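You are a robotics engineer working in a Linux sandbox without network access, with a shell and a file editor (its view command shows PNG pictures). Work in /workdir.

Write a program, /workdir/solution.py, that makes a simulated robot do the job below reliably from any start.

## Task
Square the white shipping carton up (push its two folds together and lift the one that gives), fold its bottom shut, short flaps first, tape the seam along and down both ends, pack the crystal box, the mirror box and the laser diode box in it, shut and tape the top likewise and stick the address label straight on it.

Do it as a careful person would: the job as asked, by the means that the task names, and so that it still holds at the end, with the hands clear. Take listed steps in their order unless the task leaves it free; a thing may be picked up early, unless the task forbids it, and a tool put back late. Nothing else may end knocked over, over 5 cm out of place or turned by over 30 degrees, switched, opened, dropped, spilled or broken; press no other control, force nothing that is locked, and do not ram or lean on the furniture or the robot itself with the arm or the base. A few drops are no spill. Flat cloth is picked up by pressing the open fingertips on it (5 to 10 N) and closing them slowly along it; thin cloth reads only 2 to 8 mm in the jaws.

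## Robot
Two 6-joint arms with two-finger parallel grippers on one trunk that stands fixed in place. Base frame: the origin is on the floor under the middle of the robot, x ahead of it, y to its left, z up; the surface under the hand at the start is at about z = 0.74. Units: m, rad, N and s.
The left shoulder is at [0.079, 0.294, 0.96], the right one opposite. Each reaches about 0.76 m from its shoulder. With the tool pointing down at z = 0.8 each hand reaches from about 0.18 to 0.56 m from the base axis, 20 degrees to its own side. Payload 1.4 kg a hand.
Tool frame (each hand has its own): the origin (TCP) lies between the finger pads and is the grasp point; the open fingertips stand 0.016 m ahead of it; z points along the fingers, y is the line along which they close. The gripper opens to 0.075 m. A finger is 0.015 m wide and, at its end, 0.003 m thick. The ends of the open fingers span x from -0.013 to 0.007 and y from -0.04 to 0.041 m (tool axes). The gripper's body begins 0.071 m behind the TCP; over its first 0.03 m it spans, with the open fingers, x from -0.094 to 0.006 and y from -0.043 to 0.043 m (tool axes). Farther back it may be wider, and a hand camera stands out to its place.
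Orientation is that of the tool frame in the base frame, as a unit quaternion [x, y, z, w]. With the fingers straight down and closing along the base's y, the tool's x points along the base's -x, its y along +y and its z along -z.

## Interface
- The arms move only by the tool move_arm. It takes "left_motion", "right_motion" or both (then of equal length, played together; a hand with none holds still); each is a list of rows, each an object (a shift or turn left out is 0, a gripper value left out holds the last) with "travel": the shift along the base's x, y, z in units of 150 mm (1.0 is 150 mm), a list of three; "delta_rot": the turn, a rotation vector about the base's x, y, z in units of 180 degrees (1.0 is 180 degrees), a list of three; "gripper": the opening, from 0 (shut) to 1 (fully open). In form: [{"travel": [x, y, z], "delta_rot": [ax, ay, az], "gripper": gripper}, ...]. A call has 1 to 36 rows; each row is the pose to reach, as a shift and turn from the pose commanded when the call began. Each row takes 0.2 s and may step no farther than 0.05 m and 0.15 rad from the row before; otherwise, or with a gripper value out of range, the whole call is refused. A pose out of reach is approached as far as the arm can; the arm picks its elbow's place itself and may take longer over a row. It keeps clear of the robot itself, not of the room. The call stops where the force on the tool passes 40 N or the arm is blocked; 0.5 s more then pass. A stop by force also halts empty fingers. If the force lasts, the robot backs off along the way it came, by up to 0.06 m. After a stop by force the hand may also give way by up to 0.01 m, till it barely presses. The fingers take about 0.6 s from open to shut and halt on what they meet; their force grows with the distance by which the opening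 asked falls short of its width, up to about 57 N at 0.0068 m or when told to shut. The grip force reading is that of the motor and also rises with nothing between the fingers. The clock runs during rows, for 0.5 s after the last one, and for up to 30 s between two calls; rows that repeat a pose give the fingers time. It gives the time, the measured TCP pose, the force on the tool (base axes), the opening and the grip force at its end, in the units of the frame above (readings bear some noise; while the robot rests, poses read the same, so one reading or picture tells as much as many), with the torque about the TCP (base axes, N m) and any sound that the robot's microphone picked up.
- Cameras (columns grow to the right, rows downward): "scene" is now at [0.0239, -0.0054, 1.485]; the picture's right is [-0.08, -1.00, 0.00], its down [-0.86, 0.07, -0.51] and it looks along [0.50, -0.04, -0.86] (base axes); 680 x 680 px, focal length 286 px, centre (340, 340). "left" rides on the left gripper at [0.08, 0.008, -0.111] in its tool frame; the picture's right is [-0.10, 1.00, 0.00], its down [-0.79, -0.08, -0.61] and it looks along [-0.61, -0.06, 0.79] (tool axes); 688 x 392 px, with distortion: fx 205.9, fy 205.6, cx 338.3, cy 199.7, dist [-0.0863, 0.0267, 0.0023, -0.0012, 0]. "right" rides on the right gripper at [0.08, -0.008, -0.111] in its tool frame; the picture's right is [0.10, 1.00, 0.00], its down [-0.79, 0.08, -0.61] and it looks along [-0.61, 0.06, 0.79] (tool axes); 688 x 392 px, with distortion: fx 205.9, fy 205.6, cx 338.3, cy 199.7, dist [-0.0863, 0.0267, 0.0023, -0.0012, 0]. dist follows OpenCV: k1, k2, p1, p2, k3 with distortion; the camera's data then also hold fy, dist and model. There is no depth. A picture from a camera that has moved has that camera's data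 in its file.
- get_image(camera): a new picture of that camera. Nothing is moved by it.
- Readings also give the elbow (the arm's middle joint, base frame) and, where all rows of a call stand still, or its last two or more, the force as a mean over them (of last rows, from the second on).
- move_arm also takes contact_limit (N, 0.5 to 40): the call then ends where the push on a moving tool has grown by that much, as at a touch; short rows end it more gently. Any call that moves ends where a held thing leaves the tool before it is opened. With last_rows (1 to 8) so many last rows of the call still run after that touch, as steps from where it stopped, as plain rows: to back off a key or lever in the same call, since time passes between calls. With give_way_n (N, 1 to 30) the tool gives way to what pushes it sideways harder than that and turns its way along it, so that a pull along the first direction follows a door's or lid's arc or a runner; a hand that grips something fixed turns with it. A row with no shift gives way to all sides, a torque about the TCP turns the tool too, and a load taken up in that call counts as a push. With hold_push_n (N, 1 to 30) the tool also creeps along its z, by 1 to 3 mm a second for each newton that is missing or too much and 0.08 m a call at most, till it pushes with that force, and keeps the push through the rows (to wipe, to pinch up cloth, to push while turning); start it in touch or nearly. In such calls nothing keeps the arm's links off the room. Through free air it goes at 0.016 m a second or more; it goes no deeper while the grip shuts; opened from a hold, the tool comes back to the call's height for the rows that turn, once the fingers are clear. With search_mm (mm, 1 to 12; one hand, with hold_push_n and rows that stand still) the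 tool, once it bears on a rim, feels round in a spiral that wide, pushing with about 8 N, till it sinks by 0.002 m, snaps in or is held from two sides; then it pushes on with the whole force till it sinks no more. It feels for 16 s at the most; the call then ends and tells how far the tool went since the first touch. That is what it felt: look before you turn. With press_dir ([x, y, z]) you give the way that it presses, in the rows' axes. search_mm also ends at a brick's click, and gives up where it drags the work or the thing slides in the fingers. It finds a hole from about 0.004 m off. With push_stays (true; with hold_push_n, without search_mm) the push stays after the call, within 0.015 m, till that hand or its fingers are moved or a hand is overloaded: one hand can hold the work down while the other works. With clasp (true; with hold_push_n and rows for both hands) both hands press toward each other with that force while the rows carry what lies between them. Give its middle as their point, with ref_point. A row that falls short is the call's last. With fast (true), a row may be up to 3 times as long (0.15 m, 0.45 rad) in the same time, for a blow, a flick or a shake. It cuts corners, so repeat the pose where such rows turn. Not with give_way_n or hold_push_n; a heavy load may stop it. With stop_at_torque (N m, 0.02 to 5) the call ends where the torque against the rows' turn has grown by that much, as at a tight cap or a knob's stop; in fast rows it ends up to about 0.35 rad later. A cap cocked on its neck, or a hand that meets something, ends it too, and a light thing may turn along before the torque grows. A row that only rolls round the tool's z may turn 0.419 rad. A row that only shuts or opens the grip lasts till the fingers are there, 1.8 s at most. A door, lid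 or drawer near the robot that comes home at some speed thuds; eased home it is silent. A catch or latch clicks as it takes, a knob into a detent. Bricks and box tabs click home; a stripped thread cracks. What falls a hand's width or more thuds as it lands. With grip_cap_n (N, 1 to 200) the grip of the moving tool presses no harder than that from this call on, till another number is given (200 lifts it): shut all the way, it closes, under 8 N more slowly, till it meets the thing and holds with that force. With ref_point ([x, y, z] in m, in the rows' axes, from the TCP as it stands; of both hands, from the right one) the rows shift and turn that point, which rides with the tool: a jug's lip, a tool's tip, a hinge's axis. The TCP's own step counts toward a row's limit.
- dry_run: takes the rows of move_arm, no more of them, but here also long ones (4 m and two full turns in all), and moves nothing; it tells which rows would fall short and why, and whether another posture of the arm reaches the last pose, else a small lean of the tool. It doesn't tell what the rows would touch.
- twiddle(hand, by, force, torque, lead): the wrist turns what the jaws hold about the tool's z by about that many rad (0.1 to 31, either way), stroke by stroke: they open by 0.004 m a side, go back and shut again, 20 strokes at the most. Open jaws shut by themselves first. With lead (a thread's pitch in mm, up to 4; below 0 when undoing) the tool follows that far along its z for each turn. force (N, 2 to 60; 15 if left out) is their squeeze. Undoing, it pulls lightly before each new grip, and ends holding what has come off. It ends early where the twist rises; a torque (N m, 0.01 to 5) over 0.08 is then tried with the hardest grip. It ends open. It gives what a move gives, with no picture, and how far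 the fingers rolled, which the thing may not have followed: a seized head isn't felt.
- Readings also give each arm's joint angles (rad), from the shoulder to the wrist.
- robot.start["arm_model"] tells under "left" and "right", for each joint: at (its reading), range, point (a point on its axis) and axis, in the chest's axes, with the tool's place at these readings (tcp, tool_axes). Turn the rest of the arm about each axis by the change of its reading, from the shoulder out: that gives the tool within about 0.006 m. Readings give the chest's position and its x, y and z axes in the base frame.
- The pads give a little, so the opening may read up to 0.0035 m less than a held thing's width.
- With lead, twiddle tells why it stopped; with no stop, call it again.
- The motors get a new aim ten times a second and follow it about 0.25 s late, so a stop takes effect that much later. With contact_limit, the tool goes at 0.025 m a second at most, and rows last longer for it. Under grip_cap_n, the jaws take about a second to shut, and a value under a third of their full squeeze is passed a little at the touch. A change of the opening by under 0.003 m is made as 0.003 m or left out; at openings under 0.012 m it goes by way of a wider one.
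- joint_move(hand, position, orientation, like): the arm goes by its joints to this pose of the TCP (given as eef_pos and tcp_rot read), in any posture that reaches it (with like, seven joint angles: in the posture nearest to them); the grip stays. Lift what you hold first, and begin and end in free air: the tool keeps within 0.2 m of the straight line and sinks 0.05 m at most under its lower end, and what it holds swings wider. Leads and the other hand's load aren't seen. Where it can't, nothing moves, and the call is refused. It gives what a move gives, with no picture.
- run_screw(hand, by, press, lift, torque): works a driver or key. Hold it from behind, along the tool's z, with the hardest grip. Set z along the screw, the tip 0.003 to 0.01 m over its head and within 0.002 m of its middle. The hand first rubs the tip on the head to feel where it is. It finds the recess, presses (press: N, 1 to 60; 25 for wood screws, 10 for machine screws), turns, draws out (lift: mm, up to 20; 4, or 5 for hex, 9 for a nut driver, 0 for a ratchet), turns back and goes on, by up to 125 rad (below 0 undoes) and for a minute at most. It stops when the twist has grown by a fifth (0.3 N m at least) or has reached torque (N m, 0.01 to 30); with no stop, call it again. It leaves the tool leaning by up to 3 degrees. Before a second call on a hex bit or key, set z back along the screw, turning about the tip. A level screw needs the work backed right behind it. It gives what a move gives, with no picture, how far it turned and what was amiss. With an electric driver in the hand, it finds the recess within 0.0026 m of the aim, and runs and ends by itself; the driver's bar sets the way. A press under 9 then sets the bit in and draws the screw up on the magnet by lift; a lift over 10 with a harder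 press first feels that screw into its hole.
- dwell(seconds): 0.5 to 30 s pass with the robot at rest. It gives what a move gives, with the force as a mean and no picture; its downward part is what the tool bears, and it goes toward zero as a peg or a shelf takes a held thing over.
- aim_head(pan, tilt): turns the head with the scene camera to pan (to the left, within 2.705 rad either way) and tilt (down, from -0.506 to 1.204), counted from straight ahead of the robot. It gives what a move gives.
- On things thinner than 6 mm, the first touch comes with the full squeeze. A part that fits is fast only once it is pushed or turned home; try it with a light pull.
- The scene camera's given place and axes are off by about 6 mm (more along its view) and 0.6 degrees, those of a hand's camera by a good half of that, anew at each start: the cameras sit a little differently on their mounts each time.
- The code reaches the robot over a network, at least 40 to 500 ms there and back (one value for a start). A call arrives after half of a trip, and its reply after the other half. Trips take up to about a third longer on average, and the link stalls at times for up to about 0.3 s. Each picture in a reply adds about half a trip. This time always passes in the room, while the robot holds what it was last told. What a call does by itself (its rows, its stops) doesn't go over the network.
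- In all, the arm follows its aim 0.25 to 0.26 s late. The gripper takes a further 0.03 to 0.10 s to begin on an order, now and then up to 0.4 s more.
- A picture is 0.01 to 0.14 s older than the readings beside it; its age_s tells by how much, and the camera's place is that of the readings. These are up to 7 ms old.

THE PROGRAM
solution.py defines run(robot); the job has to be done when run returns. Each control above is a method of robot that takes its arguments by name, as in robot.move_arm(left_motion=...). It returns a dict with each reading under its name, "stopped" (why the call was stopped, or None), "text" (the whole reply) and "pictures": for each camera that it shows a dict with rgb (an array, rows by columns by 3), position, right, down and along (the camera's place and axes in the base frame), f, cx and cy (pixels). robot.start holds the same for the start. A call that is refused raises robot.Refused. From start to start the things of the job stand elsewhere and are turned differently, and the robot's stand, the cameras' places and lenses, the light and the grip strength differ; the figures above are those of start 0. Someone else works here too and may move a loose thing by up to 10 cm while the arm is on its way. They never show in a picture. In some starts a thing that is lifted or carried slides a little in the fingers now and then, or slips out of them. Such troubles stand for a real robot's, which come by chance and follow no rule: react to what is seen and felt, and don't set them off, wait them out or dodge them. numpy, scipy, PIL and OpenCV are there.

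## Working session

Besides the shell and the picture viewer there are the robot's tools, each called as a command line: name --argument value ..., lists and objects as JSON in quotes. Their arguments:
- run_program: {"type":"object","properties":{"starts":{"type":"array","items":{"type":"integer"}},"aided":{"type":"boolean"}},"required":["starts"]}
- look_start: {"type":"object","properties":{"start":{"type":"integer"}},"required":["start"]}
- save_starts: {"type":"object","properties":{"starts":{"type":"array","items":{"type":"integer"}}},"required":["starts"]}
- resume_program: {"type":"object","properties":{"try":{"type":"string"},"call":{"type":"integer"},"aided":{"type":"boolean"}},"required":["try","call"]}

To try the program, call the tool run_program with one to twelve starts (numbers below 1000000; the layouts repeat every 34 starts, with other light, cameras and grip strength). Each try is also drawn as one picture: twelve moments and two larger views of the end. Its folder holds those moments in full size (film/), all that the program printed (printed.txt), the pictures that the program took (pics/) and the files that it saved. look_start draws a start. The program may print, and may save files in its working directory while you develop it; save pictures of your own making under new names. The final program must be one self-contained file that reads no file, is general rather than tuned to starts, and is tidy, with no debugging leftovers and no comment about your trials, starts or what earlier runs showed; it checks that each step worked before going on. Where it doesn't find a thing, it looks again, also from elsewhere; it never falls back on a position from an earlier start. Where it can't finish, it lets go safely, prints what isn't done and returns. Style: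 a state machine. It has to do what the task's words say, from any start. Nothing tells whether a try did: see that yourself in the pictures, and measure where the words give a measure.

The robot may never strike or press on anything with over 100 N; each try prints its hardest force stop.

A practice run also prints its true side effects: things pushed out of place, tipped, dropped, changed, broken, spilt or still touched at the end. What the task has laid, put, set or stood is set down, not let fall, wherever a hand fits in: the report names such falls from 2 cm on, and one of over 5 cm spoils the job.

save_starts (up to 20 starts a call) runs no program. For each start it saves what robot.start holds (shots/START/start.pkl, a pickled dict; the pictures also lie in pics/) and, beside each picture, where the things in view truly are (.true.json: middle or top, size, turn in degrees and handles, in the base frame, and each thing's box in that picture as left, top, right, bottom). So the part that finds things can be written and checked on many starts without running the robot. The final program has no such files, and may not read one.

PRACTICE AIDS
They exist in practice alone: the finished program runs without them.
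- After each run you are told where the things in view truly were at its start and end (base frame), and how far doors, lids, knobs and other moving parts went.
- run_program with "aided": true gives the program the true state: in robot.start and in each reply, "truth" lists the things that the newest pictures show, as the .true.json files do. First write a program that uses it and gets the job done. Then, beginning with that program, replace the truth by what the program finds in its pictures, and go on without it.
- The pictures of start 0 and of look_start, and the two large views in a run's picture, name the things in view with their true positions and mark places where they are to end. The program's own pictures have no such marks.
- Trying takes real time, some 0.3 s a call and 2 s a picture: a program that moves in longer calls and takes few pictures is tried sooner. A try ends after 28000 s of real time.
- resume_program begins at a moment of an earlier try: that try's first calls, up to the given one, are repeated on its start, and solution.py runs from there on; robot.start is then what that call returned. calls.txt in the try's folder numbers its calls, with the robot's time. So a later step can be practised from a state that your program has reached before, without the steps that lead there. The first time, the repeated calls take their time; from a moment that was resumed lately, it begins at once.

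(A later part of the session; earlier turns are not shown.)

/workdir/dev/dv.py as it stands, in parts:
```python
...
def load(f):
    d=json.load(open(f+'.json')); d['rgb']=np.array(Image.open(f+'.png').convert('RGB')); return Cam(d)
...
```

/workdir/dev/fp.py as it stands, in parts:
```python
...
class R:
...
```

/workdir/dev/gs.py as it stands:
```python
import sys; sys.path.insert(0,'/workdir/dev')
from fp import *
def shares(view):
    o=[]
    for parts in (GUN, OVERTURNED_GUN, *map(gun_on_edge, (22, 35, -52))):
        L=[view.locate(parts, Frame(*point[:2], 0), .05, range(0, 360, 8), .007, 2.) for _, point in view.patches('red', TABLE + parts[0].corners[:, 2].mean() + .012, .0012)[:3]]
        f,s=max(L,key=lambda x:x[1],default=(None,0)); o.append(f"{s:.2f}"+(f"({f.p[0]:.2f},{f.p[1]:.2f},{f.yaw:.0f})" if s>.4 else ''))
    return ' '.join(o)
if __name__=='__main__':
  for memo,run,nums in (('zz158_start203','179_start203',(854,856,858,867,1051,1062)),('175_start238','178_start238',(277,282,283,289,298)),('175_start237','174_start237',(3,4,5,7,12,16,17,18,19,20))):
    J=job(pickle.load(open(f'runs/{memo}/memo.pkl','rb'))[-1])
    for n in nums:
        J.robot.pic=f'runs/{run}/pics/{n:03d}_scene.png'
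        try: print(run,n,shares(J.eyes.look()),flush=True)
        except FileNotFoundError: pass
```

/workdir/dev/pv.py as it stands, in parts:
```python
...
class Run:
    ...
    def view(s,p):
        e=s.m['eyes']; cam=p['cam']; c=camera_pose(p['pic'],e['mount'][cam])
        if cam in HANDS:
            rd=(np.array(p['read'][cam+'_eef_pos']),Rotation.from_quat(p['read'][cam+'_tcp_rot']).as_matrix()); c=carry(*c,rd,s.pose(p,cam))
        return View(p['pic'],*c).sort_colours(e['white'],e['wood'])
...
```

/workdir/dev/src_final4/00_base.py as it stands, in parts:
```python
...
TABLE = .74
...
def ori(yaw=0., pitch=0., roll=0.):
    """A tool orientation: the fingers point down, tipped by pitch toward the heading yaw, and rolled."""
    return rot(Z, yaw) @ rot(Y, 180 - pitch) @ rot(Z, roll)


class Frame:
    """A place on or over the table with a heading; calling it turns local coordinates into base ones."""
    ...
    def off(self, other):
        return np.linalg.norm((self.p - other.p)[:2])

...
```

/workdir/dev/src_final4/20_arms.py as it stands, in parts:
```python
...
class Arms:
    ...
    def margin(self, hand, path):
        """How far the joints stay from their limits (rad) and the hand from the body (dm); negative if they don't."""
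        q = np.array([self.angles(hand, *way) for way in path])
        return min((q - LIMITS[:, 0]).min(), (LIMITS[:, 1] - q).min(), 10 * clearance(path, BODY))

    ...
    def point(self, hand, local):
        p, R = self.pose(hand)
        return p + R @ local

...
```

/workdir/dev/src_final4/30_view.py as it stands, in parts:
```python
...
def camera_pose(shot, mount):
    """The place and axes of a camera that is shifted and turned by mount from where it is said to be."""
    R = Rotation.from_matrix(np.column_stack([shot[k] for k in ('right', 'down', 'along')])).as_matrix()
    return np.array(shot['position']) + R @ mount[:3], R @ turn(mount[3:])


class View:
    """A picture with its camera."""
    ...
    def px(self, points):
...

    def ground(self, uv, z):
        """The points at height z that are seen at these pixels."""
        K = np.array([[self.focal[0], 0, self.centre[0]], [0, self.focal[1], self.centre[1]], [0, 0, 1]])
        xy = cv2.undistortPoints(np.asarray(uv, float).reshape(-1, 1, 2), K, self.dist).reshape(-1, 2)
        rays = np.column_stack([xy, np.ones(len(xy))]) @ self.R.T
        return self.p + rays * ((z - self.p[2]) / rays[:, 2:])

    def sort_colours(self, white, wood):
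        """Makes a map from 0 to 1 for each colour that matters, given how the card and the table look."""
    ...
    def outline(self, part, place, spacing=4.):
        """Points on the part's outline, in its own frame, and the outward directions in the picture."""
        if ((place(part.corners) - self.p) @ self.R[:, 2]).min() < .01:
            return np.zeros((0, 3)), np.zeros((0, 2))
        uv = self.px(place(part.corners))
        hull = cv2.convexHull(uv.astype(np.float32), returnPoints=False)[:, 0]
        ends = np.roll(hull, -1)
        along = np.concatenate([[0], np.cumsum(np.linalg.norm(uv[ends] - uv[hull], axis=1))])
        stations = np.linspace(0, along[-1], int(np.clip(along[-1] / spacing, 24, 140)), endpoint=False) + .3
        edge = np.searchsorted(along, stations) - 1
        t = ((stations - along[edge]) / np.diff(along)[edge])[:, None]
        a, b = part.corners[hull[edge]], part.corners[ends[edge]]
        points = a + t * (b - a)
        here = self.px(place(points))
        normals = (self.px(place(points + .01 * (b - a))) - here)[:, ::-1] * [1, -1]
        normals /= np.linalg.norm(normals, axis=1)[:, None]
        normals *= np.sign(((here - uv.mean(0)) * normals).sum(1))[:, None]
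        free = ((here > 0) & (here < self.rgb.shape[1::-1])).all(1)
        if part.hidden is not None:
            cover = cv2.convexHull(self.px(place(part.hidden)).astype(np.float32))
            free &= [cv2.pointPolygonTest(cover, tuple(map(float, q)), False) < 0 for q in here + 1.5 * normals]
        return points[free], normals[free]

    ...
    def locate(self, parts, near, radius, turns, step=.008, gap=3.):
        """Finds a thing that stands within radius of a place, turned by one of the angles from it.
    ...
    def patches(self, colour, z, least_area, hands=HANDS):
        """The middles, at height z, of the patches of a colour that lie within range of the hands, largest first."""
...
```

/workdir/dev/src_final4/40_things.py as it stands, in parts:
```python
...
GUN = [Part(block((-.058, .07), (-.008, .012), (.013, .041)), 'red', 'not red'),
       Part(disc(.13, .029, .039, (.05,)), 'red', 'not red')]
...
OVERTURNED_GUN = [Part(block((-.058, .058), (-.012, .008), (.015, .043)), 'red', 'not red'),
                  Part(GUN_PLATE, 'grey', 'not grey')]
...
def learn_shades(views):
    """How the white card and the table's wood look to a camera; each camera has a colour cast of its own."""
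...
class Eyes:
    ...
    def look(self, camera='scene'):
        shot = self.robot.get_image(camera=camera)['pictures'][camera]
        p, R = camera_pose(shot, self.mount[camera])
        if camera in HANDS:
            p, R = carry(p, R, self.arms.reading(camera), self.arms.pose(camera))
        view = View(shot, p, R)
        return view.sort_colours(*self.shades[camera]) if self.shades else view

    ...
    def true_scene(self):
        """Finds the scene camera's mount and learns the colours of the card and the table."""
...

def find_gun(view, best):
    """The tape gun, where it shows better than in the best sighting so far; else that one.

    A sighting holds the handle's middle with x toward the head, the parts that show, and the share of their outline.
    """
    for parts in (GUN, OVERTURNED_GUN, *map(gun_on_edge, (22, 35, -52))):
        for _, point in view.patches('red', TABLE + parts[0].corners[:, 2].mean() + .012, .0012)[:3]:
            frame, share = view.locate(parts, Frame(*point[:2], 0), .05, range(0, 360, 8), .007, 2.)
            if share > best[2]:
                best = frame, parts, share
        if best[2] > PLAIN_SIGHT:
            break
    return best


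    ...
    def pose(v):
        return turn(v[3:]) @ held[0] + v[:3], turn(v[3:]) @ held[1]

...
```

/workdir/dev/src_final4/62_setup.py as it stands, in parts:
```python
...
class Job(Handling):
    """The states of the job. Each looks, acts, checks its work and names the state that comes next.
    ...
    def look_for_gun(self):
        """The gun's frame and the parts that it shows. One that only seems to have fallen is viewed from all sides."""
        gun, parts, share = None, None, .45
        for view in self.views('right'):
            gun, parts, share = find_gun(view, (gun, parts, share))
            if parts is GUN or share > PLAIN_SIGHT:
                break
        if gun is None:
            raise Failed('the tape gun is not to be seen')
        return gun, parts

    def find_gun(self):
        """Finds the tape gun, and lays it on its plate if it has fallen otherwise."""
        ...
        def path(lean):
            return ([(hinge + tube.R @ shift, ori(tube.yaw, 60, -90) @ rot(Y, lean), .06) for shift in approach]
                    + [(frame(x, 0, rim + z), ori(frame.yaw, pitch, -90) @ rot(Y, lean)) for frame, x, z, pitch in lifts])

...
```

```bash
cd /workdir; cat src/50_hands.py; python3 dev/proof.py 187_
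```

```text
# ---------------------------------------------------------------- handling

HOME = {'left': (np.array([.24, .31, 1.]), ori(0, 5)), 'right': (np.array([.22, -.48, 1.]), ori(-45, 5))}
LOOKOUTS = {hand: [(np.array([x, s * y - .1, z]), ori(s * yaw, pitch, s * roll)) for x, y, z, yaw, pitch, roll in (
    (.33, .3, .89, -45, 10, 0), (.35, .19, .9, -88, 45, 0), (.4, .12, .89, -40, 35, 60), (.33, .06, .92, 0, 5, 0),
    (.4, .12, .89, -40, 35, -70))] for hand, s in SIDE.items()}
SEARCH_POSES = {hand: [(np.array([x, s * y, .98]), ori(s * yaw, 0)) for x, y, yaw in poses] for hand, s, poses in (
    ('left', 1, ((.3, .25, 0), (.3, .15, -45))), ('right', -1, ((.3, .4, 0), (.2, .5, 70))))}


def raised(way, height, grip=None):
    return way[0] + height * Z, way[1], grip


def backed(way, distance, grip=None):
    return way[0] - distance * way[1][:, 2], way[1], grip


def leaning(hand, point, lean):
    """The turn that tips a hanging tool away from the hand's shoulder."""
    return rot(np.cross(point - shoulder(hand), Z), lean)


def moved(way, old, new):
    """The waypoint that stands to the new frame as this one does to the old."""
    return (new(old.local(way[0])), new.R @ old.R.T @ way[1], *way[2:])


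class Handling:
    """What the states of the job have in common: looking for things, taking them up and setting them down."""

    def __init__(self, robot):
        self.robot, self.arms = robot, Arms(robot)
        self.eyes, self.way_back = Eyes(robot, self.arms), {h: None for h in HANDS}

    def home(self, *hands):
        hands = hands or HANDS
        self.arms.move(.045, .14, by_joints=True, hold=1, **{h: [HOME[h]] for h in hands})
        self.arms.resync(*hands)

    def views(self, hand):
        """Pictures, for as long as more are asked for: the scene, then with the hand out of its way, and its own."""
        yield self.eyes.look()
        for way in SEARCH_POSES[hand]:
            self.arms.move(by_joints=True, hold=1, **{hand: [way]})
            views = self.eyes.look(), self.eyes.look(hand)
            self.home(hand)
            yield from views

    def search(self, what, find, hand):
        for found in filter(None, map(find, self.views(hand))):
            return found
        raise Failed(f'the {what} is not to be seen')

    def take(self, hand, what, parts, frame, grasp, width, squeeze, hover=.085):
        """Grips a thing from above, after a last look at it from there. Gives its frame and the grasp."""
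        arms = self.arms
        arms.failed_grasps[hand].append(grasp)
        arms.move(by_joints=True, **{hand: [raised(grasp, hover + .05, OPEN)]})
        arms.move(hold=1, **{hand: [raised(grasp, hover)]})
        seen = refine(self.eyes.look(hand), parts, frame)
        if seen is None:
            raise Failed(f'the {what} is no longer where it was')
        grasp = moved(grasp, frame, seen)
        arms.move(.014, hold=1, **{hand: [raised(grasp, .04, min(width + .03, OPEN)), grasp]})
        if arms.miss(hand) > .016:
            raise Failed(f'something is in the way to the {what}')
        arms.fingers(hand, 0., squeeze)
        self.way_back[hand] = [raised(grasp, .12), raised(grasp, .03), grasp]
        self.check_hold(hand, what, width)
        arms.carrying, arms.failed_grasps[hand] = True, []
        return seen, grasp

    def stroke(self, hand, points, force, solids):
        """Brings the shut fingertips down at the first point and draws them through the others, pressing down."""
        arms, outward, along = self.arms, heading(points[0] - shoulder(hand)), unit(points[-1] - points[0])
        holds = [ori(outward - SIDE[hand] * yaw, pitch) for pitch in (15, 25, 35, 42, 55) for yaw in (0, 45, 90)]
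        paths = [[raised(at(points[0], R), .07, 0.)] + [at(point, R) for point in points] for R in holds]
        path = arms.easiest(hand, paths, solids)
        arms.move(by_joints=True, **{hand: path[:1]})
        arms.move(.015, **{hand: [raised(path[1], .01), pushing(hand, path[1], -force * Z)]})
        arms.move(.012, hold=1, **{hand: [pushing(hand, way, force * (along / 2 - Z)) for way in path[2:]]})
        arms.shift(.02, **{hand: [.02 * Z, .08 * Z]})
        self.home(hand)

    def check_hold(self, hand, what, width):
        if not .55 * width < self.arms.gap(hand) < width + .006:
            raise Failed(f'the {what} is not in the fingers')

    def let_go(self, hand, width, rise=.1):
        self.way_back[hand], self.arms.carrying = None, False
        self.arms.fingers(hand, min(width + .022, OPEN), 200)
        self.arms.shift(.025, **{hand: [.04 * Z, rise * Z]})

    def holds(self, hand):
        return self.way_back[hand] is not None and self.arms.gap(hand) > .008

    def ease_off(self, hand):
        """Takes the load off a hand and draws it back and up, out of whatever it touches."""
        arms = self.arms
        if np.linalg.norm(arms.pose(hand)[0] - HOME[hand][0]) < .02:
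            return
        arms.shift(.01, **{hand: [0 * Z]})
        if not self.holds(hand):
            self.way_back[hand] = None
            arms.fingers(hand, min(arms.gap(hand) + .012, OPEN), 200)
        back = .03 * Z - .04 * arms.pose(hand)[1][:, 2]
        arms.shift(.015, **{hand: [back * [0, 0, 1] if self.holds(hand) else back, back + .04 * Z]})

    def put_back(self, hand, after_stop=True):
        if self.holds(hand):
            self.arms.move(.025, .09, hold=1, **{hand: self.way_back[hand][:-1]})
            if after_stop:
                self.arms.resync(hand, within=.015)
            self.arms.move(.008, hold=1, **{hand: self.way_back[hand][-1:]})
            self.let_go(hand, self.arms.gap(hand))
        self.way_back[hand] = None
        self.arms.carrying = any(self.way_back.values())
```

View /tmp/t.png

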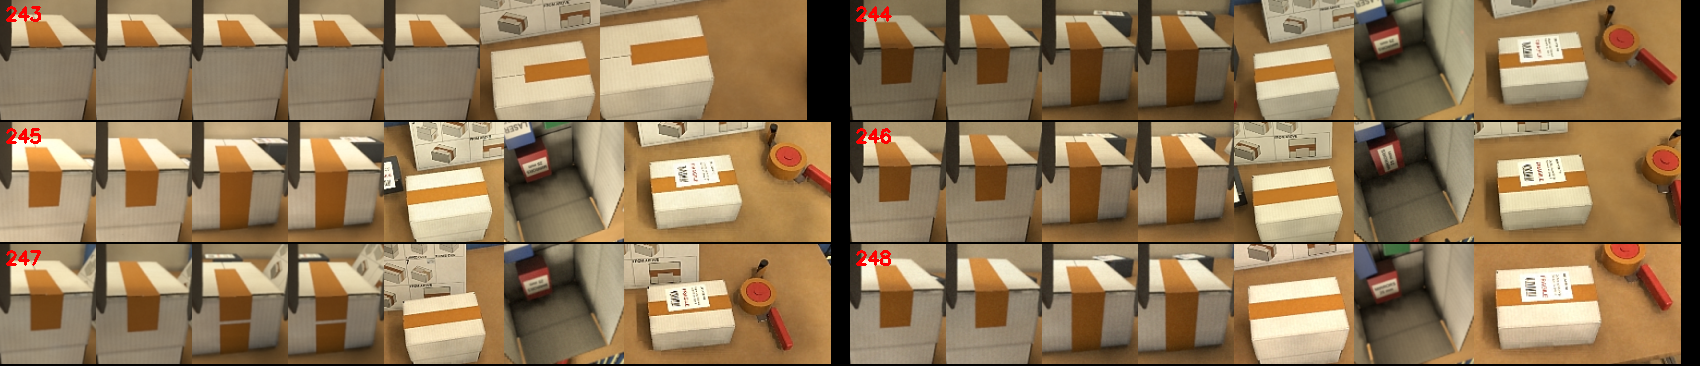

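```bash
cd /workdir; cat src/69_machine.py; sed -n 258,300p src/62_setup.py; grep -n "PLAIN_SIGHT\|BESIDE =" src/*.py; sed -n 1,75p src/40_things.py
```

```text
    # ------------------------------------------------------------ the machine

    def recover(self):
        """Eases off, puts back what is still held (twice, if need be) and withdraws, so that a state can begin anew."""
        for hand in reversed(HANDS):
            for step in (self.ease_off, self.put_back, self.put_back, self.home):
                try:
                    step(hand)
                except (Failed, self.robot.Refused) as trouble:
                    print(f'{step.__name__}: {trouble}')

    def run(self):
        """Goes from state to state. After a trouble comes the failed state's check or remedy, or that state again."""
        checks = {self.square_up: self.check_square, self.stand_up: self.check_standing, self.tape: self.check_tape,
                  self.tip_over: self.check_tipped, self.pack: self.check_packing, self.stick_label: self.check_label,
                  self.fold_short_flaps: self.spread_flaps}
        state, entries, failures = self.survey, {}, {}
        while state:
            key = state.__name__, self.end, self.strips, len(self.boxes)
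            entries[key] = entries.get(key, 0) + 1
            if entries[key] > MOST_ENTRIES or failures.get(key, 0) > MOST_FAILURES:
                return print(f'Not done: {key[0]} ({self.end}) and all that follows it.')
            try:
                state = state()
            except (Failed, self.robot.Refused, ValueError, cv2.error) as trouble:
                print(f'{key[0]}: {trouble}')
                failures[key] = failures.get(key, 0) + 1
                self.recover()
                state = checks.get(state, state)


def run(robot):
    Job(robot).run()
        arms, grasp = self.arms, self.take_gun(target)
        arms.move(.015, right=[self.bearing_gun(raised(grasp, .045))])
        for place in self.gun_way(target):
            down = moved(grasp, self.gun, place)
            arms.move(.02, .09, by_joints=True, right=[self.bearing_gun(raised(down, .045))])
            self.check_hold('right', 'tape gun', HANDLE_WIDTH)
            self.way_back['right'] = [raised(down, .045), down]
        arms.move(.008, hold=1, right=[down])
        self.let_go('right', HANDLE_WIDTH)
        self.home('right')

    def park_gun(self):
        for _ in range(3):
            if stands_at(self.find_gun(), self.gun_place, .04):
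                return
            self.lay_gun(self.gun_place)
        raise Failed('the tape gun does not lie where it was put')

    def clear_gun(self):
        """Lays the gun at a place clear of the carton, where the hand can take it the way it is held for taping.

        A gun that lies back beside the robot is in nobody's way, and is only brought forward once it is needed;
        it is returned with its handle a little farther out, where the hand has room.
        """
        if self.find_gun().p[0] < BESIDE:
            handle = self.gun.p - np.clip(self.gun.p[1] + .515, 0, .04) * Y
            self.gun_home = Frame(*handle[:2], heading(self.gun(.25, 0) - handle))
            self.gun_place = Frame(.275, -.465, -130)
        else:
            places = self.gun_places((-110, -120, -100, -130), self.search('flat carton', find_flat, 'right')(FLAT[0].corners))
            self.gun_place = max(places, key=lambda place: place[1][:2].min())[0]
            self.park_gun()
        return self.slide_flat

    def slide_flat(self):
        """Slides the flat carton under two fingertips to the spot, square to it."""
        arms, flat = self.arms, self.search('flat carton', find_flat, 'right')
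        target = Frame(*self.spot(.005, .008 - FLAT_SHIFT)[:2], self.spot.yaw)
        angle = wrap(target.yaw - flat.yaw)
        if flat.off(target) < .013 and abs(angle) < 4.5:
            return self.square_up
        target = self.short_of_feeder(target, FLAT_HALF + .008, -angle)
        angle = 0 if abs(angle) > 35 and flat.off(target) > .04 else np.clip(angle, -55, 55)
src/40_things.py:18:PLAIN_SIGHT = .78
src/40_things.py:217:        if best[2] > PLAIN_SIGHT:
src/60_job.py:8:BESIDE = .16
src/62_setup.py:164:            if parts is GUN or share > PLAIN_SIGHT:


# ---------------------------------------------------------------- the things

PLATFORM = block((-.0705, .1555), .4047, (.893,))
BODY = [(Frame(0, 0, 0, 0), block((-.1, .172), .43, (0, .857)))]
LONG, WIDE, WALL, FLAP = .1115, .078, .051, .075
BOXES = {'mirror box': ('red', (.05, .05, .035)), 'laser diode box': ('blue', (.065, .045, .03)),
         'crystal box': ('green', (.085, .04, .035))}
FLAT_HALF, FLAT_SHIFT = np.array([.1268, .1833]), .0745
FLAT = [Part(block(*FLAT_HALF, (.0075,)) - block(0, FLAT_HALF[1], (0,))[:, 1:2] * .016 * Z, 'white', 'wood')]
FINGERS = [np.array([[.005, -.001, .016], [.005, .0025, .016], [-.035, 0, -.02], [.006, .0095, -.02]]) * [1, side, 1]
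           + side * OPEN / 2 * Y for side in (1, -1)]
HAND_LINE = np.array([(.095, 0, -.1), (.095, .02, -.1), (.006, .043, -.1), (.006, .064, -.055), (.006, .05, -.02), (.007, .041, .016),
                      (-.013, .041, .016), (-.045, .04, -.02), (-.07, .042, -.045), (-.094, .043, -.071), (-.094, 0, -.071)])
HAND_SHAPE = np.concatenate([np.linspace(HAND_LINE[:-1], HAND_LINE[1:], 5).reshape(-1, 3) * [1, side, 1] for side in (1, -1)])
CAMERA_SHAPE = np.array([[x, y, z] for x, z in ((.097, -.098), (.118, -.122), (.085, -.15)) for y in (-.03, 0, .03)])
PLAIN_SIGHT = .78
GUN_SHAPE = block((-.06, .25), (-.045, .085), (0, .058))
FEEDER_SHAPE = block((-.06, .085), .06, (0, .076))
ROOM_WALL = block((.01, 1), 1, (0, 1))
GUN = [Part(block((-.058, .07), (-.008, .012), (.013, .041)), 'red', 'not red'),
       Part(disc(.13, .029, .039, (.05,)), 'red', 'not red')]
GUN_PLATE = np.array([[.058, .012, .055], [.058, -.04, .055], [.155, -.04, .055], [.232, .035, .055]])
OVERTURNED_GUN = [Part(block((-.058, .058), (-.012, .008), (.015, .043)), 'red', 'not red'),
                  Part(GUN_PLATE, 'grey', 'not grey')]
LABEL_HALF, LABEL_HEIGHT = np.array([.057, .038]), .075
FEEDER = [Part(block((-.06, .055), LABEL_HALF[1], (LABEL_HEIGHT,)), 'white', 'not white'),
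          Part(block((-.025, .083), .059, (0, .071)), 'dark', 'wood', block(*LABEL_HALF + .007, (LABEL_HEIGHT,)))]


def box_parts(colour, size):
    corners = block(size[0] / 2, size[1] / 2, (0, size[2]))
    return [Part(corners, colour, 'not ' + colour), Part(corners, 'not wood', 'wood')]


class Box(Frame):
    """One of the small boxes, with its length, width and height as it lies."""

    def __init__(self, frame, colour, size):
        super().__init__(*frame.pose)
        self.size, self.parts = size, box_parts(colour, size)
        self.corners = self.parts[0].corners


def gun_on_edge(pitch):
    """The tape gun's handle and roll as it stands on the roll, its nose raised by pitch and its plate toward -y."""
    handle, roll = ((shape - [.13, .029, .029]) @ (rot(Y, -pitch) @ rot(X, -90)).T
                    for shape in (GUN[0].corners, disc(.13, .029, .056, (.006, .054))))
    shift = .056 * Z - handle.mean(0) * X
    return [Part(handle + shift, 'red', 'not red'), Part(roll + shift, 'tape', 'not tape')]


def lying_parts(bottom_shut):
    """The carton on a long wall; once its bottom is shut, that end is toward +x."""
    return [Part(block((-WALL - FLAP, WALL + (.003 if bottom_shut else FLAP)), LONG, (.002, 2 * WIDE - .002)), 'white', 'wood')]


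def standing_parts(rim, flaps):
    """The carton with its upper hinges at height rim; its upper flaps are 'up', 'long ones up', 'loose' or 'shut'."""
    body, whole = block(WIDE, LONG, (0, rim)), block(WIDE, LONG, (0, rim + FLAP))
    if flaps == 'up':
        return [Part(np.r_[block(WIDE, LONG - .001, (0, rim)), block(WIDE - .003, LONG - .003, (rim + FLAP - .001,))], 'white', 'wood')]
    if flaps == 'long ones up':
        long_flaps = [block((side * (WIDE - .003),) * 2, LONG - .004, (rim, rim + FLAP - .001)) for side in (1, -1)]
        return [Part(shape, 'white', 'wood', block(WIDE, LONG - .01, (.02, rim + FLAP - .015))) for shape in (body, *long_flaps)]
    return [Part(body, 'white', 'wood', whole if flaps == 'loose' else None)]


def carry(p, R, old, new):
    """Where a pose gets to that rides with a tool from its old pose to a new one."""
    return new[0] + new[1] @ old[1].T @ (p - old[0]), new[1] @ old[1].T @ R


def learn_shades(views):
```

```bash
cd /workdir; python3 - <<'E'
import sys; sys.path.insert(0,'dev'); from ed import *
sub("""    def ground(self, uv, z):""","""    def shows(self, points):
        \"\"\"Which of the points lie inside the picture.\"\"\"
        uv = self.px(points)
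        return ((uv > 0) & (uv < self.rgb.shape[1::-1])).all(-1)

    def ground(self, uv, z):""")
sub("""        free = ((here > 0) & (here < self.rgb.shape[1::-1])).all(1)
""","""        free = self.shows(place(points))
""")
sub("""def find_gun(view, best):
    \"\"\"The tape gun, where it shows better than in the best sighting so far; else that one.
""","""def find_gun(view, best, boxes):
    \"\"\"The tape gun, where it shows apart from the boxes and better than in the best sighting so far; else that one.
""")
sub("""        for _, point in view.patches('red', TABLE + parts[0].corners[:, 2].mean() + .012, .0012)[:3]:
            frame, share = view.locate(parts, Frame(*point[:2], 0), .05, range(0, 360, 8), .007, 2.)
""","""        patches = view.patches('red', TABLE + parts[0].corners[:, 2].mean() + .012, .0012)
        places = [Frame(*point[:2], 0) for _, point in patches]
        for place in [place for place in places if all(place.off(box) > .04 for box in boxes)][:3]:
            frame, share = view.locate(parts, place, .05, range(0, 360, 8), .007, 2.)
            share *= np.mean([view.shows(frame(part.corners)).mean() for part in parts])
""")
sub("find_gun(view, (gun, parts, share))","find_gun(view, (gun, parts, share), self.boxes.values())")
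E
python3 dev/build.py; grep -n "def off" -A4 src/00_base.py; grep -n "self.boxes" src/64_tape.py src/60_job.py src/62_setup.py | head -40; ls -d runs/*start{33,67,101,135,169,203,237} 
```

```text
70:    def off(self, other):
71-        return np.linalg.norm((self.p - other.p)[:2])
72-
73-    @property
74-    def pose(self):
src/64_tape.py:165:        name = next(n for n in PACKING if n in self.boxes)
src/64_tape.py:177:        down = in_carton(self.carton, x, y, FLOOR + self.boxes[name].size[2] - BOX_DEPTH + width / 2 * sin(slant), pitch, slant)
src/64_tape.py:202:        self.boxes = {name: box for name, box in self.boxes.items()
src/64_tape.py:204:        return self.pack if self.boxes else self.fold_short_flaps
src/62_setup.py:43:        self.boxes, self.end, self.strips, self.opening = {}, 'bottom', 0, 90.
src/62_setup.py:54:        self.boxes, self.table_end = {name: self.find_box(name) for name in BOXES}, table_end(self.eyes.look())
src/62_setup.py:56:        things += [(box.parts[0], box) for box in self.boxes.values()]
src/62_setup.py:70:        solids = [(self.label, FEEDER_SHAPE)] + [(b, b.corners) for other, b in self.boxes.items() if other != name]
src/62_setup.py:76:        box = self.boxes[name] = self.find_box(name)
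src/62_setup.py:94:        return self.take('left', name, self.boxes[name].parts, self.boxes[name], grasp, BOXES[name][1][1], BOX_SQUEEZE)
src/62_setup.py:112:        name = next((n for n, box in self.boxes.items() if self.in_the_way(box(box.corners)).any()), None)
src/62_setup.py:121:        box, (colour, (_, width, _)) = self.boxes[name], BOXES[name]
src/62_setup.py:156:        self.boxes[name] = self.find_box(name)
src/62_setup.py:163:            gun, parts, share = find_gun(view, (gun, parts, share), self.boxes.values())
runs/133_start67
runs/136_start67
runs/137_start67
runs/138_start67
runs/139_start67
runs/149_start101
runs/158_start203
runs/174_start237
runs/175_start237
runs/176_start237
runs/177_start237
runs/179_start203
runs/180_start203
runs/186_start237
runs/zz136_start67
runs/zz158_start203ls: cannot access 'runs/*start33': No such file or directory
ls: cannot access 'runs/*start135': No such file or directory
ls: cannot access 'runs/*start169': No such file or directory
```

```bash
cd /workdir; cat > /tmp/o.py <<'E'
import sys; sys.path.insert(0,'/workdir/dev')
from fp import *
def hv(p):
    d=json.load(open(p[:-3]+'json')); d['rgb']=cv2.imread(p)[...,::-1]; return View(d,*camera_pose(d,np.zeros(6)))
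def show(t,v):
    f,parts,s=find_gun(v,(None,None,.0),[])
    print(t,f and f.pose.round(2),'GUN' if parts is GUN else 'OVER' if parts is OVERTURNED_GUN else 'edge',round(s,2),flush=True)
J=Job(R()); J.robot.pic='runs/187_start243/pics/003_scene.png'; J.eyes.true_scene()
H=[hv(p) for p in sorted(glob.glob('runs/187_start243/pics/0*_right.png'))[1:6]]; sh=learn_shades(H)
for p in sorted(glob.glob('runs/187_start243/pics/4[34]*')):
    if p.endswith('scene.png'): J.robot.pic=p; show(p,J.eyes.look())
    if p.endswith('right.png'): show(p,hv(p).sort_colours(*sh))
for run in ('174_start237','158_start203','149_start101','139_start67'):
    P=sorted(glob.glob(f'runs/{run}/pics/*.png'))
    J=Job(R()); J.robot.pic=[p for p in P if 'scene' in p][1]; J.eyes.true_scene()
    H=[hv(p) for p in P if 'right' in p][1:6]; sh=learn_shades(H)
    for p in P[:14]:
        if p.endswith('scene.png'): J.robot.pic=p; show(p,J.eyes.look())
        if p.endswith('right.png'): show(p,hv(p).sort_colours(*sh))
E
python3 /tmp/o.py; grep -n "def look" -A22 src/40_things.py
```

```text
runs/187_start243/pics/432_scene.png [  0.42  -0.62 138.63] OVER 0.57
runs/187_start243/pics/433_scene.png [  0.42  -0.62 138.78] OVER 0.59
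runs/187_start243/pics/435_right.png None edge 0.0
runs/187_start243/pics/437_scene.png [  0.41  -0.62 137.42] OVER 0.6
runs/187_start243/pics/439_scene.png [  0.35   0.21 181.14] edge 0.28
runs/187_start243/pics/440_right.png [  0.42  -0.68 128.51] OVER 0.48
runs/187_start243/pics/442_scene.png [  0.42  -0.62 138.64] OVER 0.59
runs/187_start243/pics/444_scene.png [  0.35   0.22 177.06] edge 0.26
runs/187_start243/pics/445_right.png [  0.42  -0.68 128.31] OVER 0.46
runs/187_start243/pics/449_scene.png [  0.41  -0.62 137.4 ] OVER 0.57
runs/174_start237/pics/000_right.png [4.0000e-01 1.0000e-02 2.1802e+02] edge 0.19
runs/174_start237/pics/000_scene.png [  0.38   0.   283.35] OVER 0.34
runs/174_start237/pics/003_scene.png [4.1000e-01 4.0000e-02 2.1527e+02] edge 0.33
runs/174_start237/pics/004_scene.png [4.1000e-01 4.0000e-02 2.1522e+02] edge 0.35
runs/174_start237/pics/005_scene.png [  0.38   0.   283.44] OVER 0.33
runs/174_start237/pics/007_scene.png [  0.38   0.   283.29] OVER 0.33
runs/174_start237/pics/008_right.png [ 3.4000e-01 -5.0000e-02  2.8675e+02] OVER 0.27
runs/174_start237/pics/012_scene.png [  0.38   0.   283.26] OVER 0.34
runs/174_start237/pics/013_right.png [ 7.0000e-02 -4.8000e-01  3.4797e+02] GUN 0.54
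runs/174_start237/pics/016_scene.png [  0.38   0.   283.24] OVER 0.33
runs/174_start237/pics/017_scene.png [  0.38   0.   283.42] OVER 0.33
runs/174_start237/pics/018_scene.png [  0.38   0.   283.28] OVER 0.33
runs/174_start237/pics/019_scene.png [  0.38   0.   283.23] OVER 0.33
95:    def look(self, camera='scene'):
96-        shot = self.robot.get_image(camera=camera)['pictures'][camera]
97-        p, R = camera_pose(shot, self.mount[camera])
98-        if camera in HANDS:
99-            p, R = carry(p, R, self.arms.reading(camera), self.arms.pose(camera))
100-        view = View(shot, p, R)
101-        return view.sort_colours(*self.shades[camera]) if self.shades else view
102-
103-    def true_hand(self, hand, lookouts, landmarks):
104-        """Finds the arm's error and its camera's mount from how landmarks and fingers look from several poses."""
105-        cases, views = [], []
106-        for way in lookouts:
107-            self.arms.move(by_joints=True, hold=1, **{hand: [(*way, OPEN)]})
108-            view, (p, R) = self.look(hand), self.arms.reading(hand)
109-
110-            def room(v, view=view, said=(p, R), q=joints(hand, p, R)):
111-                place, axes = tool_pose(hand, q + v[:6])
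112-                return view.as_from(*carry(*camera_pose(view.shot, v[9:]), said, (place + v[6:9], axes)))
113-
114-            views.append(view)
115-            cases += [(view, landmarks, room), (view, [Part(p + finger @ R.T, 'dark', 'not dark') for finger in FINGERS],
116-                                                lambda v, view=view: view.as_from(*camera_pose(view.shot, v[9:])))]
117-        self.shades[hand] = learn_shades(views)Traceback (most recent call last):
  File "/tmp/o.py", line 15, in <module>
    J=Job(R()); J.robot.pic=[p for p in P if 'scene' in p][1]; J.eyes.true_scene()
                            ~~~~~~~~~~~~~~~~~~~~~~~~~~~~~~^^^
IndexError: list index out of range
```

```bash
cd /workdir; cat > /tmp/o.py <<'E'
import sys; sys.path.insert(0,'/workdir/dev')
from fp import *
from gs import shares
def hv(p):
    d=json.load(open(p[:-3]+'json')); d['rgb']=cv2.imread(p)[...,::-1]; return View(d,*camera_pose(d,np.zeros(6)))
ims=[]
for run in ('174_start237','175_start237','186_start237','176_start237','149_start101','139_start67','138_start67'):
    P=sorted(glob.glob(f'runs/{run}/pics/*.png'))
    if len(P)<10: print(run,'no pics'); continue
    P=[p for p in P if int(re.findall(r'/(\d+)_',p)[-1])<30]
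    H=[hv(p) for p in P if 'right' in p][1:6]
    if not H: continue
    sh=learn_shades(H)
    for p in [p for p in P if p.endswith('right.png')][1:3]:
        v=hv(p).sort_colours(*sh); f,parts,s=find_gun(v,(None,None,.0),[])
        print(p,f and f.pose.round(2),round(s,2),f and [v.shows(f(q.corners)).mean() for q in parts],shares(v),flush=True)
        if s>.4:
            im=cv2.imread(p)
            for q in parts:
                for u in v.px(f(q.corners)): cv2.circle(im,tuple(int(x) for x in u),2,(0,255,0),-1)
            ims.append(im)
cv2.imwrite('/tmp/t.png',np.vstack(ims[:3]))
E
python3 /tmp/o.py
```

```text
runs/174_start237/pics/008_right.png [ 3.4000e-01 -5.0000e-02  2.8675e+02] 0.27 [np.float64(1.0), np.float64(1.0)] 0.24 0.27 0.18 0.20 0.09
runs/174_start237/pics/013_right.png [ 7.0000e-02 -4.8000e-01  3.4799e+02] 0.53 [np.float64(1.0), np.float64(1.0)] 0.53(0.07,-0.48,348) 0.33 0.27 0.23 0.24
runs/175_start237/pics/008_right.png [ 3.4000e-01 -5.0000e-02  2.8666e+02] 0.28 [np.float64(1.0), np.float64(1.0)] 0.24 0.28 0.24 0.19 0.10
runs/175_start237/pics/013_right.png [ 7.0000e-02 -4.8000e-01  3.4803e+02] 0.54 [np.float64(1.0), np.float64(1.0)] 0.54(0.07,-0.48,348) 0.33 0.28 0.39 0.24
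149_start101 no pics
139_start67 no pics
138_start67 no pics
```

View /tmp/t.png

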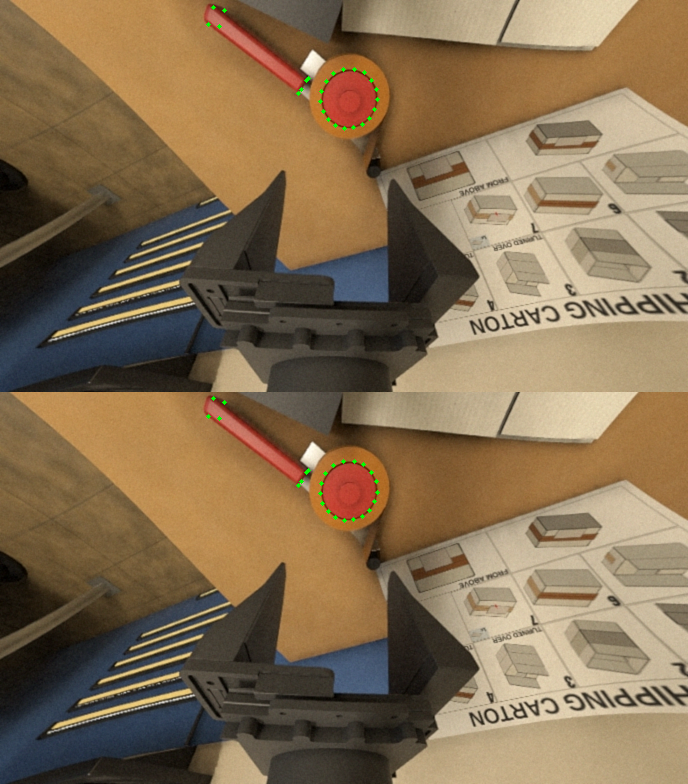

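```bash
cd /workdir; python3 - <<'E'
import sys; sys.path.insert(0,'dev'); from ed import *
sub("""            share *= np.mean([view.shows(frame(part.corners)).mean() for part in parts])
            if share > best[2]:
""","""            if share > best[2] and all(view.shows(frame(part.corners)).mean() >= .5 for part in parts):
""")
E
python3 dev/build.py; cat > /tmp/o.py <<'E'
import sys; sys.path.insert(0,'/workdir/dev')
from fp import *
def hv(p):
    d=json.load(open(p[:-3]+'json')); d['rgb']=cv2.imread(p)[...,::-1]; return View(d,*camera_pose(d,np.zeros(6)))
def show(t,v):
    f,parts,s=find_gun(v,(None,None,.0),[])
    print(t,f and f.pose.round(2),'GUN' if parts is GUN else 'OVER' if parts is OVERTURNED_GUN else 'edge',round(s,2),flush=True)
J=Job(R()); J.robot.pic='runs/187_start243/pics/003_scene.png'; J.eyes.true_scene()
H=[hv(p) for p in sorted(glob.glob('runs/187_start243/pics/0*_right.png'))[1:6]]; sh=learn_shades(H)
for p in sorted(glob.glob('runs/187_start243/pics/4[34]*')):
    if p.endswith('scene.png'): J.robot.pic=p; show(p,J.eyes.look())
    if p.endswith('right.png'): show(p,hv(p).sort_colours(*sh))
for x,y,yaw in ((.3,.4,0),(.2,.5,70),(.17,.52,70),(.15,.52,80),(.14,.54,90),(.12,.55,90)):
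    print(x,y,yaw,J.arms.margin('right',[(np.array([x,-y,.98]),ori(-yaw,0))]))
E
python3 /tmp/o.py; cat runs/187_start243/printed.txt | head; grep -n "" runs/187_start243/calls.txt | sed -n 225,300p | cut -c1-110
```

```text
runs/187_start243/pics/432_scene.png [  0.42  -0.62 138.63] OVER 0.57
runs/187_start243/pics/433_scene.png [  0.42  -0.62 138.78] OVER 0.59
runs/187_start243/pics/435_right.png None edge 0.0
runs/187_start243/pics/437_scene.png [  0.41  -0.62 137.42] OVER 0.6
runs/187_start243/pics/439_scene.png [  0.35   0.21 181.14] edge 0.28
runs/187_start243/pics/440_right.png [  0.42  -0.68 128.51] OVER 0.48
runs/187_start243/pics/442_scene.png [  0.42  -0.62 138.64] OVER 0.59
runs/187_start243/pics/444_scene.png [  0.35   0.22 177.06] edge 0.26
runs/187_start243/pics/445_right.png [  0.42  -0.68 128.31] OVER 0.46
runs/187_start243/pics/449_scene.png [  0.41  -0.62 137.4 ] OVER 0.57
0.3 0.4 0 0.2141757177159811
0.2 0.5 70 0.21883809074525296
0.17 0.52 70 0.2181461966179492
0.15 0.52 80 0.21988888988992938
0.14 0.54 90 0.21652870821075476
0.12 0.55 90 0.21461687602790747
tape: the arm was stopped (stopped in row 1 (right hand): the held thing left the tool; the commanded pose is now the measured one)
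tape: the right hand cannot reach there
tape: the right hand cannot reach there
tape: the right hand cannot reach there
tape: the right hand cannot reach there
tape: the right hand cannot reach there
tape: the right hand cannot reach there
tape: the right hand cannot reach there
tape: the right hand cannot reach there
tape: the right hand cannot reach there
225:225 475.9 s move_arm
226:226 477.6 s move_arm
227:227 479.2 s move_arm
228:228 480.6 s move_arm
229:229 482.3 s move_arm
230:230 483.7 s move_arm
231:231 485.0 s move_arm
232:232 487.3 s move_arm
233:233 490.8 s move_arm
234:234 493.4 s move_arm
235:235 497.9 s move_arm
236:236 499.0 s move_arm
237:237 500.9 s move_arm
238:238 502.0 s move_arm
239:239 503.6 s move_arm
240:240 505.9 s move_arm
241:241 509.0 s move_arm
242:242 510.0 s move_arm
243:243 511.7 s move_arm
244:244 514.1 s move_arm
245:245 516.9 s move_arm
246:246 517.3 s get_image
247:247 518.0 s get_image
248:248 522.9 s move_arm
249:249 523.2 s get_image
250:250 527.5 s move_arm
251:251 527.8 s get_image
252:252 532.0 s move_arm
253:253 532.3 s get_image
254:254 532.9 s get_image
255:255 535.3 s move_arm
256:256 538.5 s get_image
257:257 542.8 s move_arm
258:258 543.2 s get_image
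259:259 543.7 s get_image
260:260 546.3 s move_arm
261:261 549.4 s move_arm
262:262 550.7 s move_arm
263:263 551.2 s get_image
264:264 551.8 s get_image
265:265 556.9 s move_arm
266:266 557.3 s get_image
267:267 561.5 s move_arm
268:268 562.0 s get_image
269:269 565.7 s move_arm
270:270 566.1 s get_image
271:271 566.6 s get_image
272:272 569.1 s move_arm
273:273 572.0 s get_image
274:274 575.9 s move_arm
275:275 576.2 s get_image
276:276 576.8 s get_image
277:277 579.3 s move_arm
278:278 582.7 s move_arm
279:279 584.0 s move_arm
280:280 584.4 s get_image
281:281 585.2 s get_image
282:282 590.2 s move_arm
283:283 590.5 s get_image
284:284 594.8 s move_arm
285:285 595.3 s get_image
286:286 599.5 s move_arm
287:287 599.8 s get_image
288:288 600.5 s get_image
289:289 603.0 s move_arm
290:290 606.1 s get_image
291:291 609.7 s move_arm
292:292 610.1 s get_image
293:293 610.6 s get_image
294:294 613.1 s move_arm
295:295 617.0 s move_arm
296:296 618.4 s move_arm
297:297 618.7 s get_image
298:298 619.5 s get_image
299:299 624.4 s move_arm
300:300 624.7 s get_image
```

```bash
cd /workdir; python3 dev/build.py final; python3 dev/unused.py; awk 'length>120' solution.py; wc -l solution.py; cp solution.py dev/final_5.py; rm -rf dev/src_final5; cp -r src dev/src_final5; diff dev/final_4.py solution.py
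```

```text
unused run
undefined set()
1999 solution.py
428a429,433
>     def shows(self, points):
>         """Which of the points lie inside the picture."""
>         uv = self.px(points)
>         return ((uv > 0) & (uv < self.rgb.shape[1::-1])).all(-1)
> 
482c487
<         free = ((here > 0) & (here < self.rgb.shape[1::-1])).all(1)
---
>         free = self.shows(place(points))
786,787c791,792
< def find_gun(view, best):
<     """The tape gun, where it shows better than in the best sighting so far; else that one.
---
> def find_gun(view, best, boxes):
>     """The tape gun, where it shows apart from the boxes and better than in the best sighting so far; else that one.
792,794c797,801
<         for _, point in view.patches('red', TABLE + parts[0].corners[:, 2].mean() + .012, .0012)[:3]:
<             frame, share = view.locate(parts, Frame(*point[:2], 0), .05, range(0, 360, 8), .007, 2.)
<             if share > best[2]:
---
>         patches = view.patches('red', TABLE + parts[0].corners[:, 2].mean() + .012, .0012)
>         places = [Frame(*point[:2], 0) for _, point in patches]
>         for place in [place for place in places if all(place.off(box) > .04 for box in boxes)][:3]:
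>             frame, share = view.locate(parts, place, .05, range(0, 360, 8), .007, 2.)
>             if share > best[2] and all(view.shows(frame(part.corners)).mean() >= .5 for part in parts):
1247c1254
<             gun, parts, share = find_gun(view, (gun, parts, share))
---
>             gun, parts, share = find_gun(view, (gun, parts, share), self.boxes.values())
```

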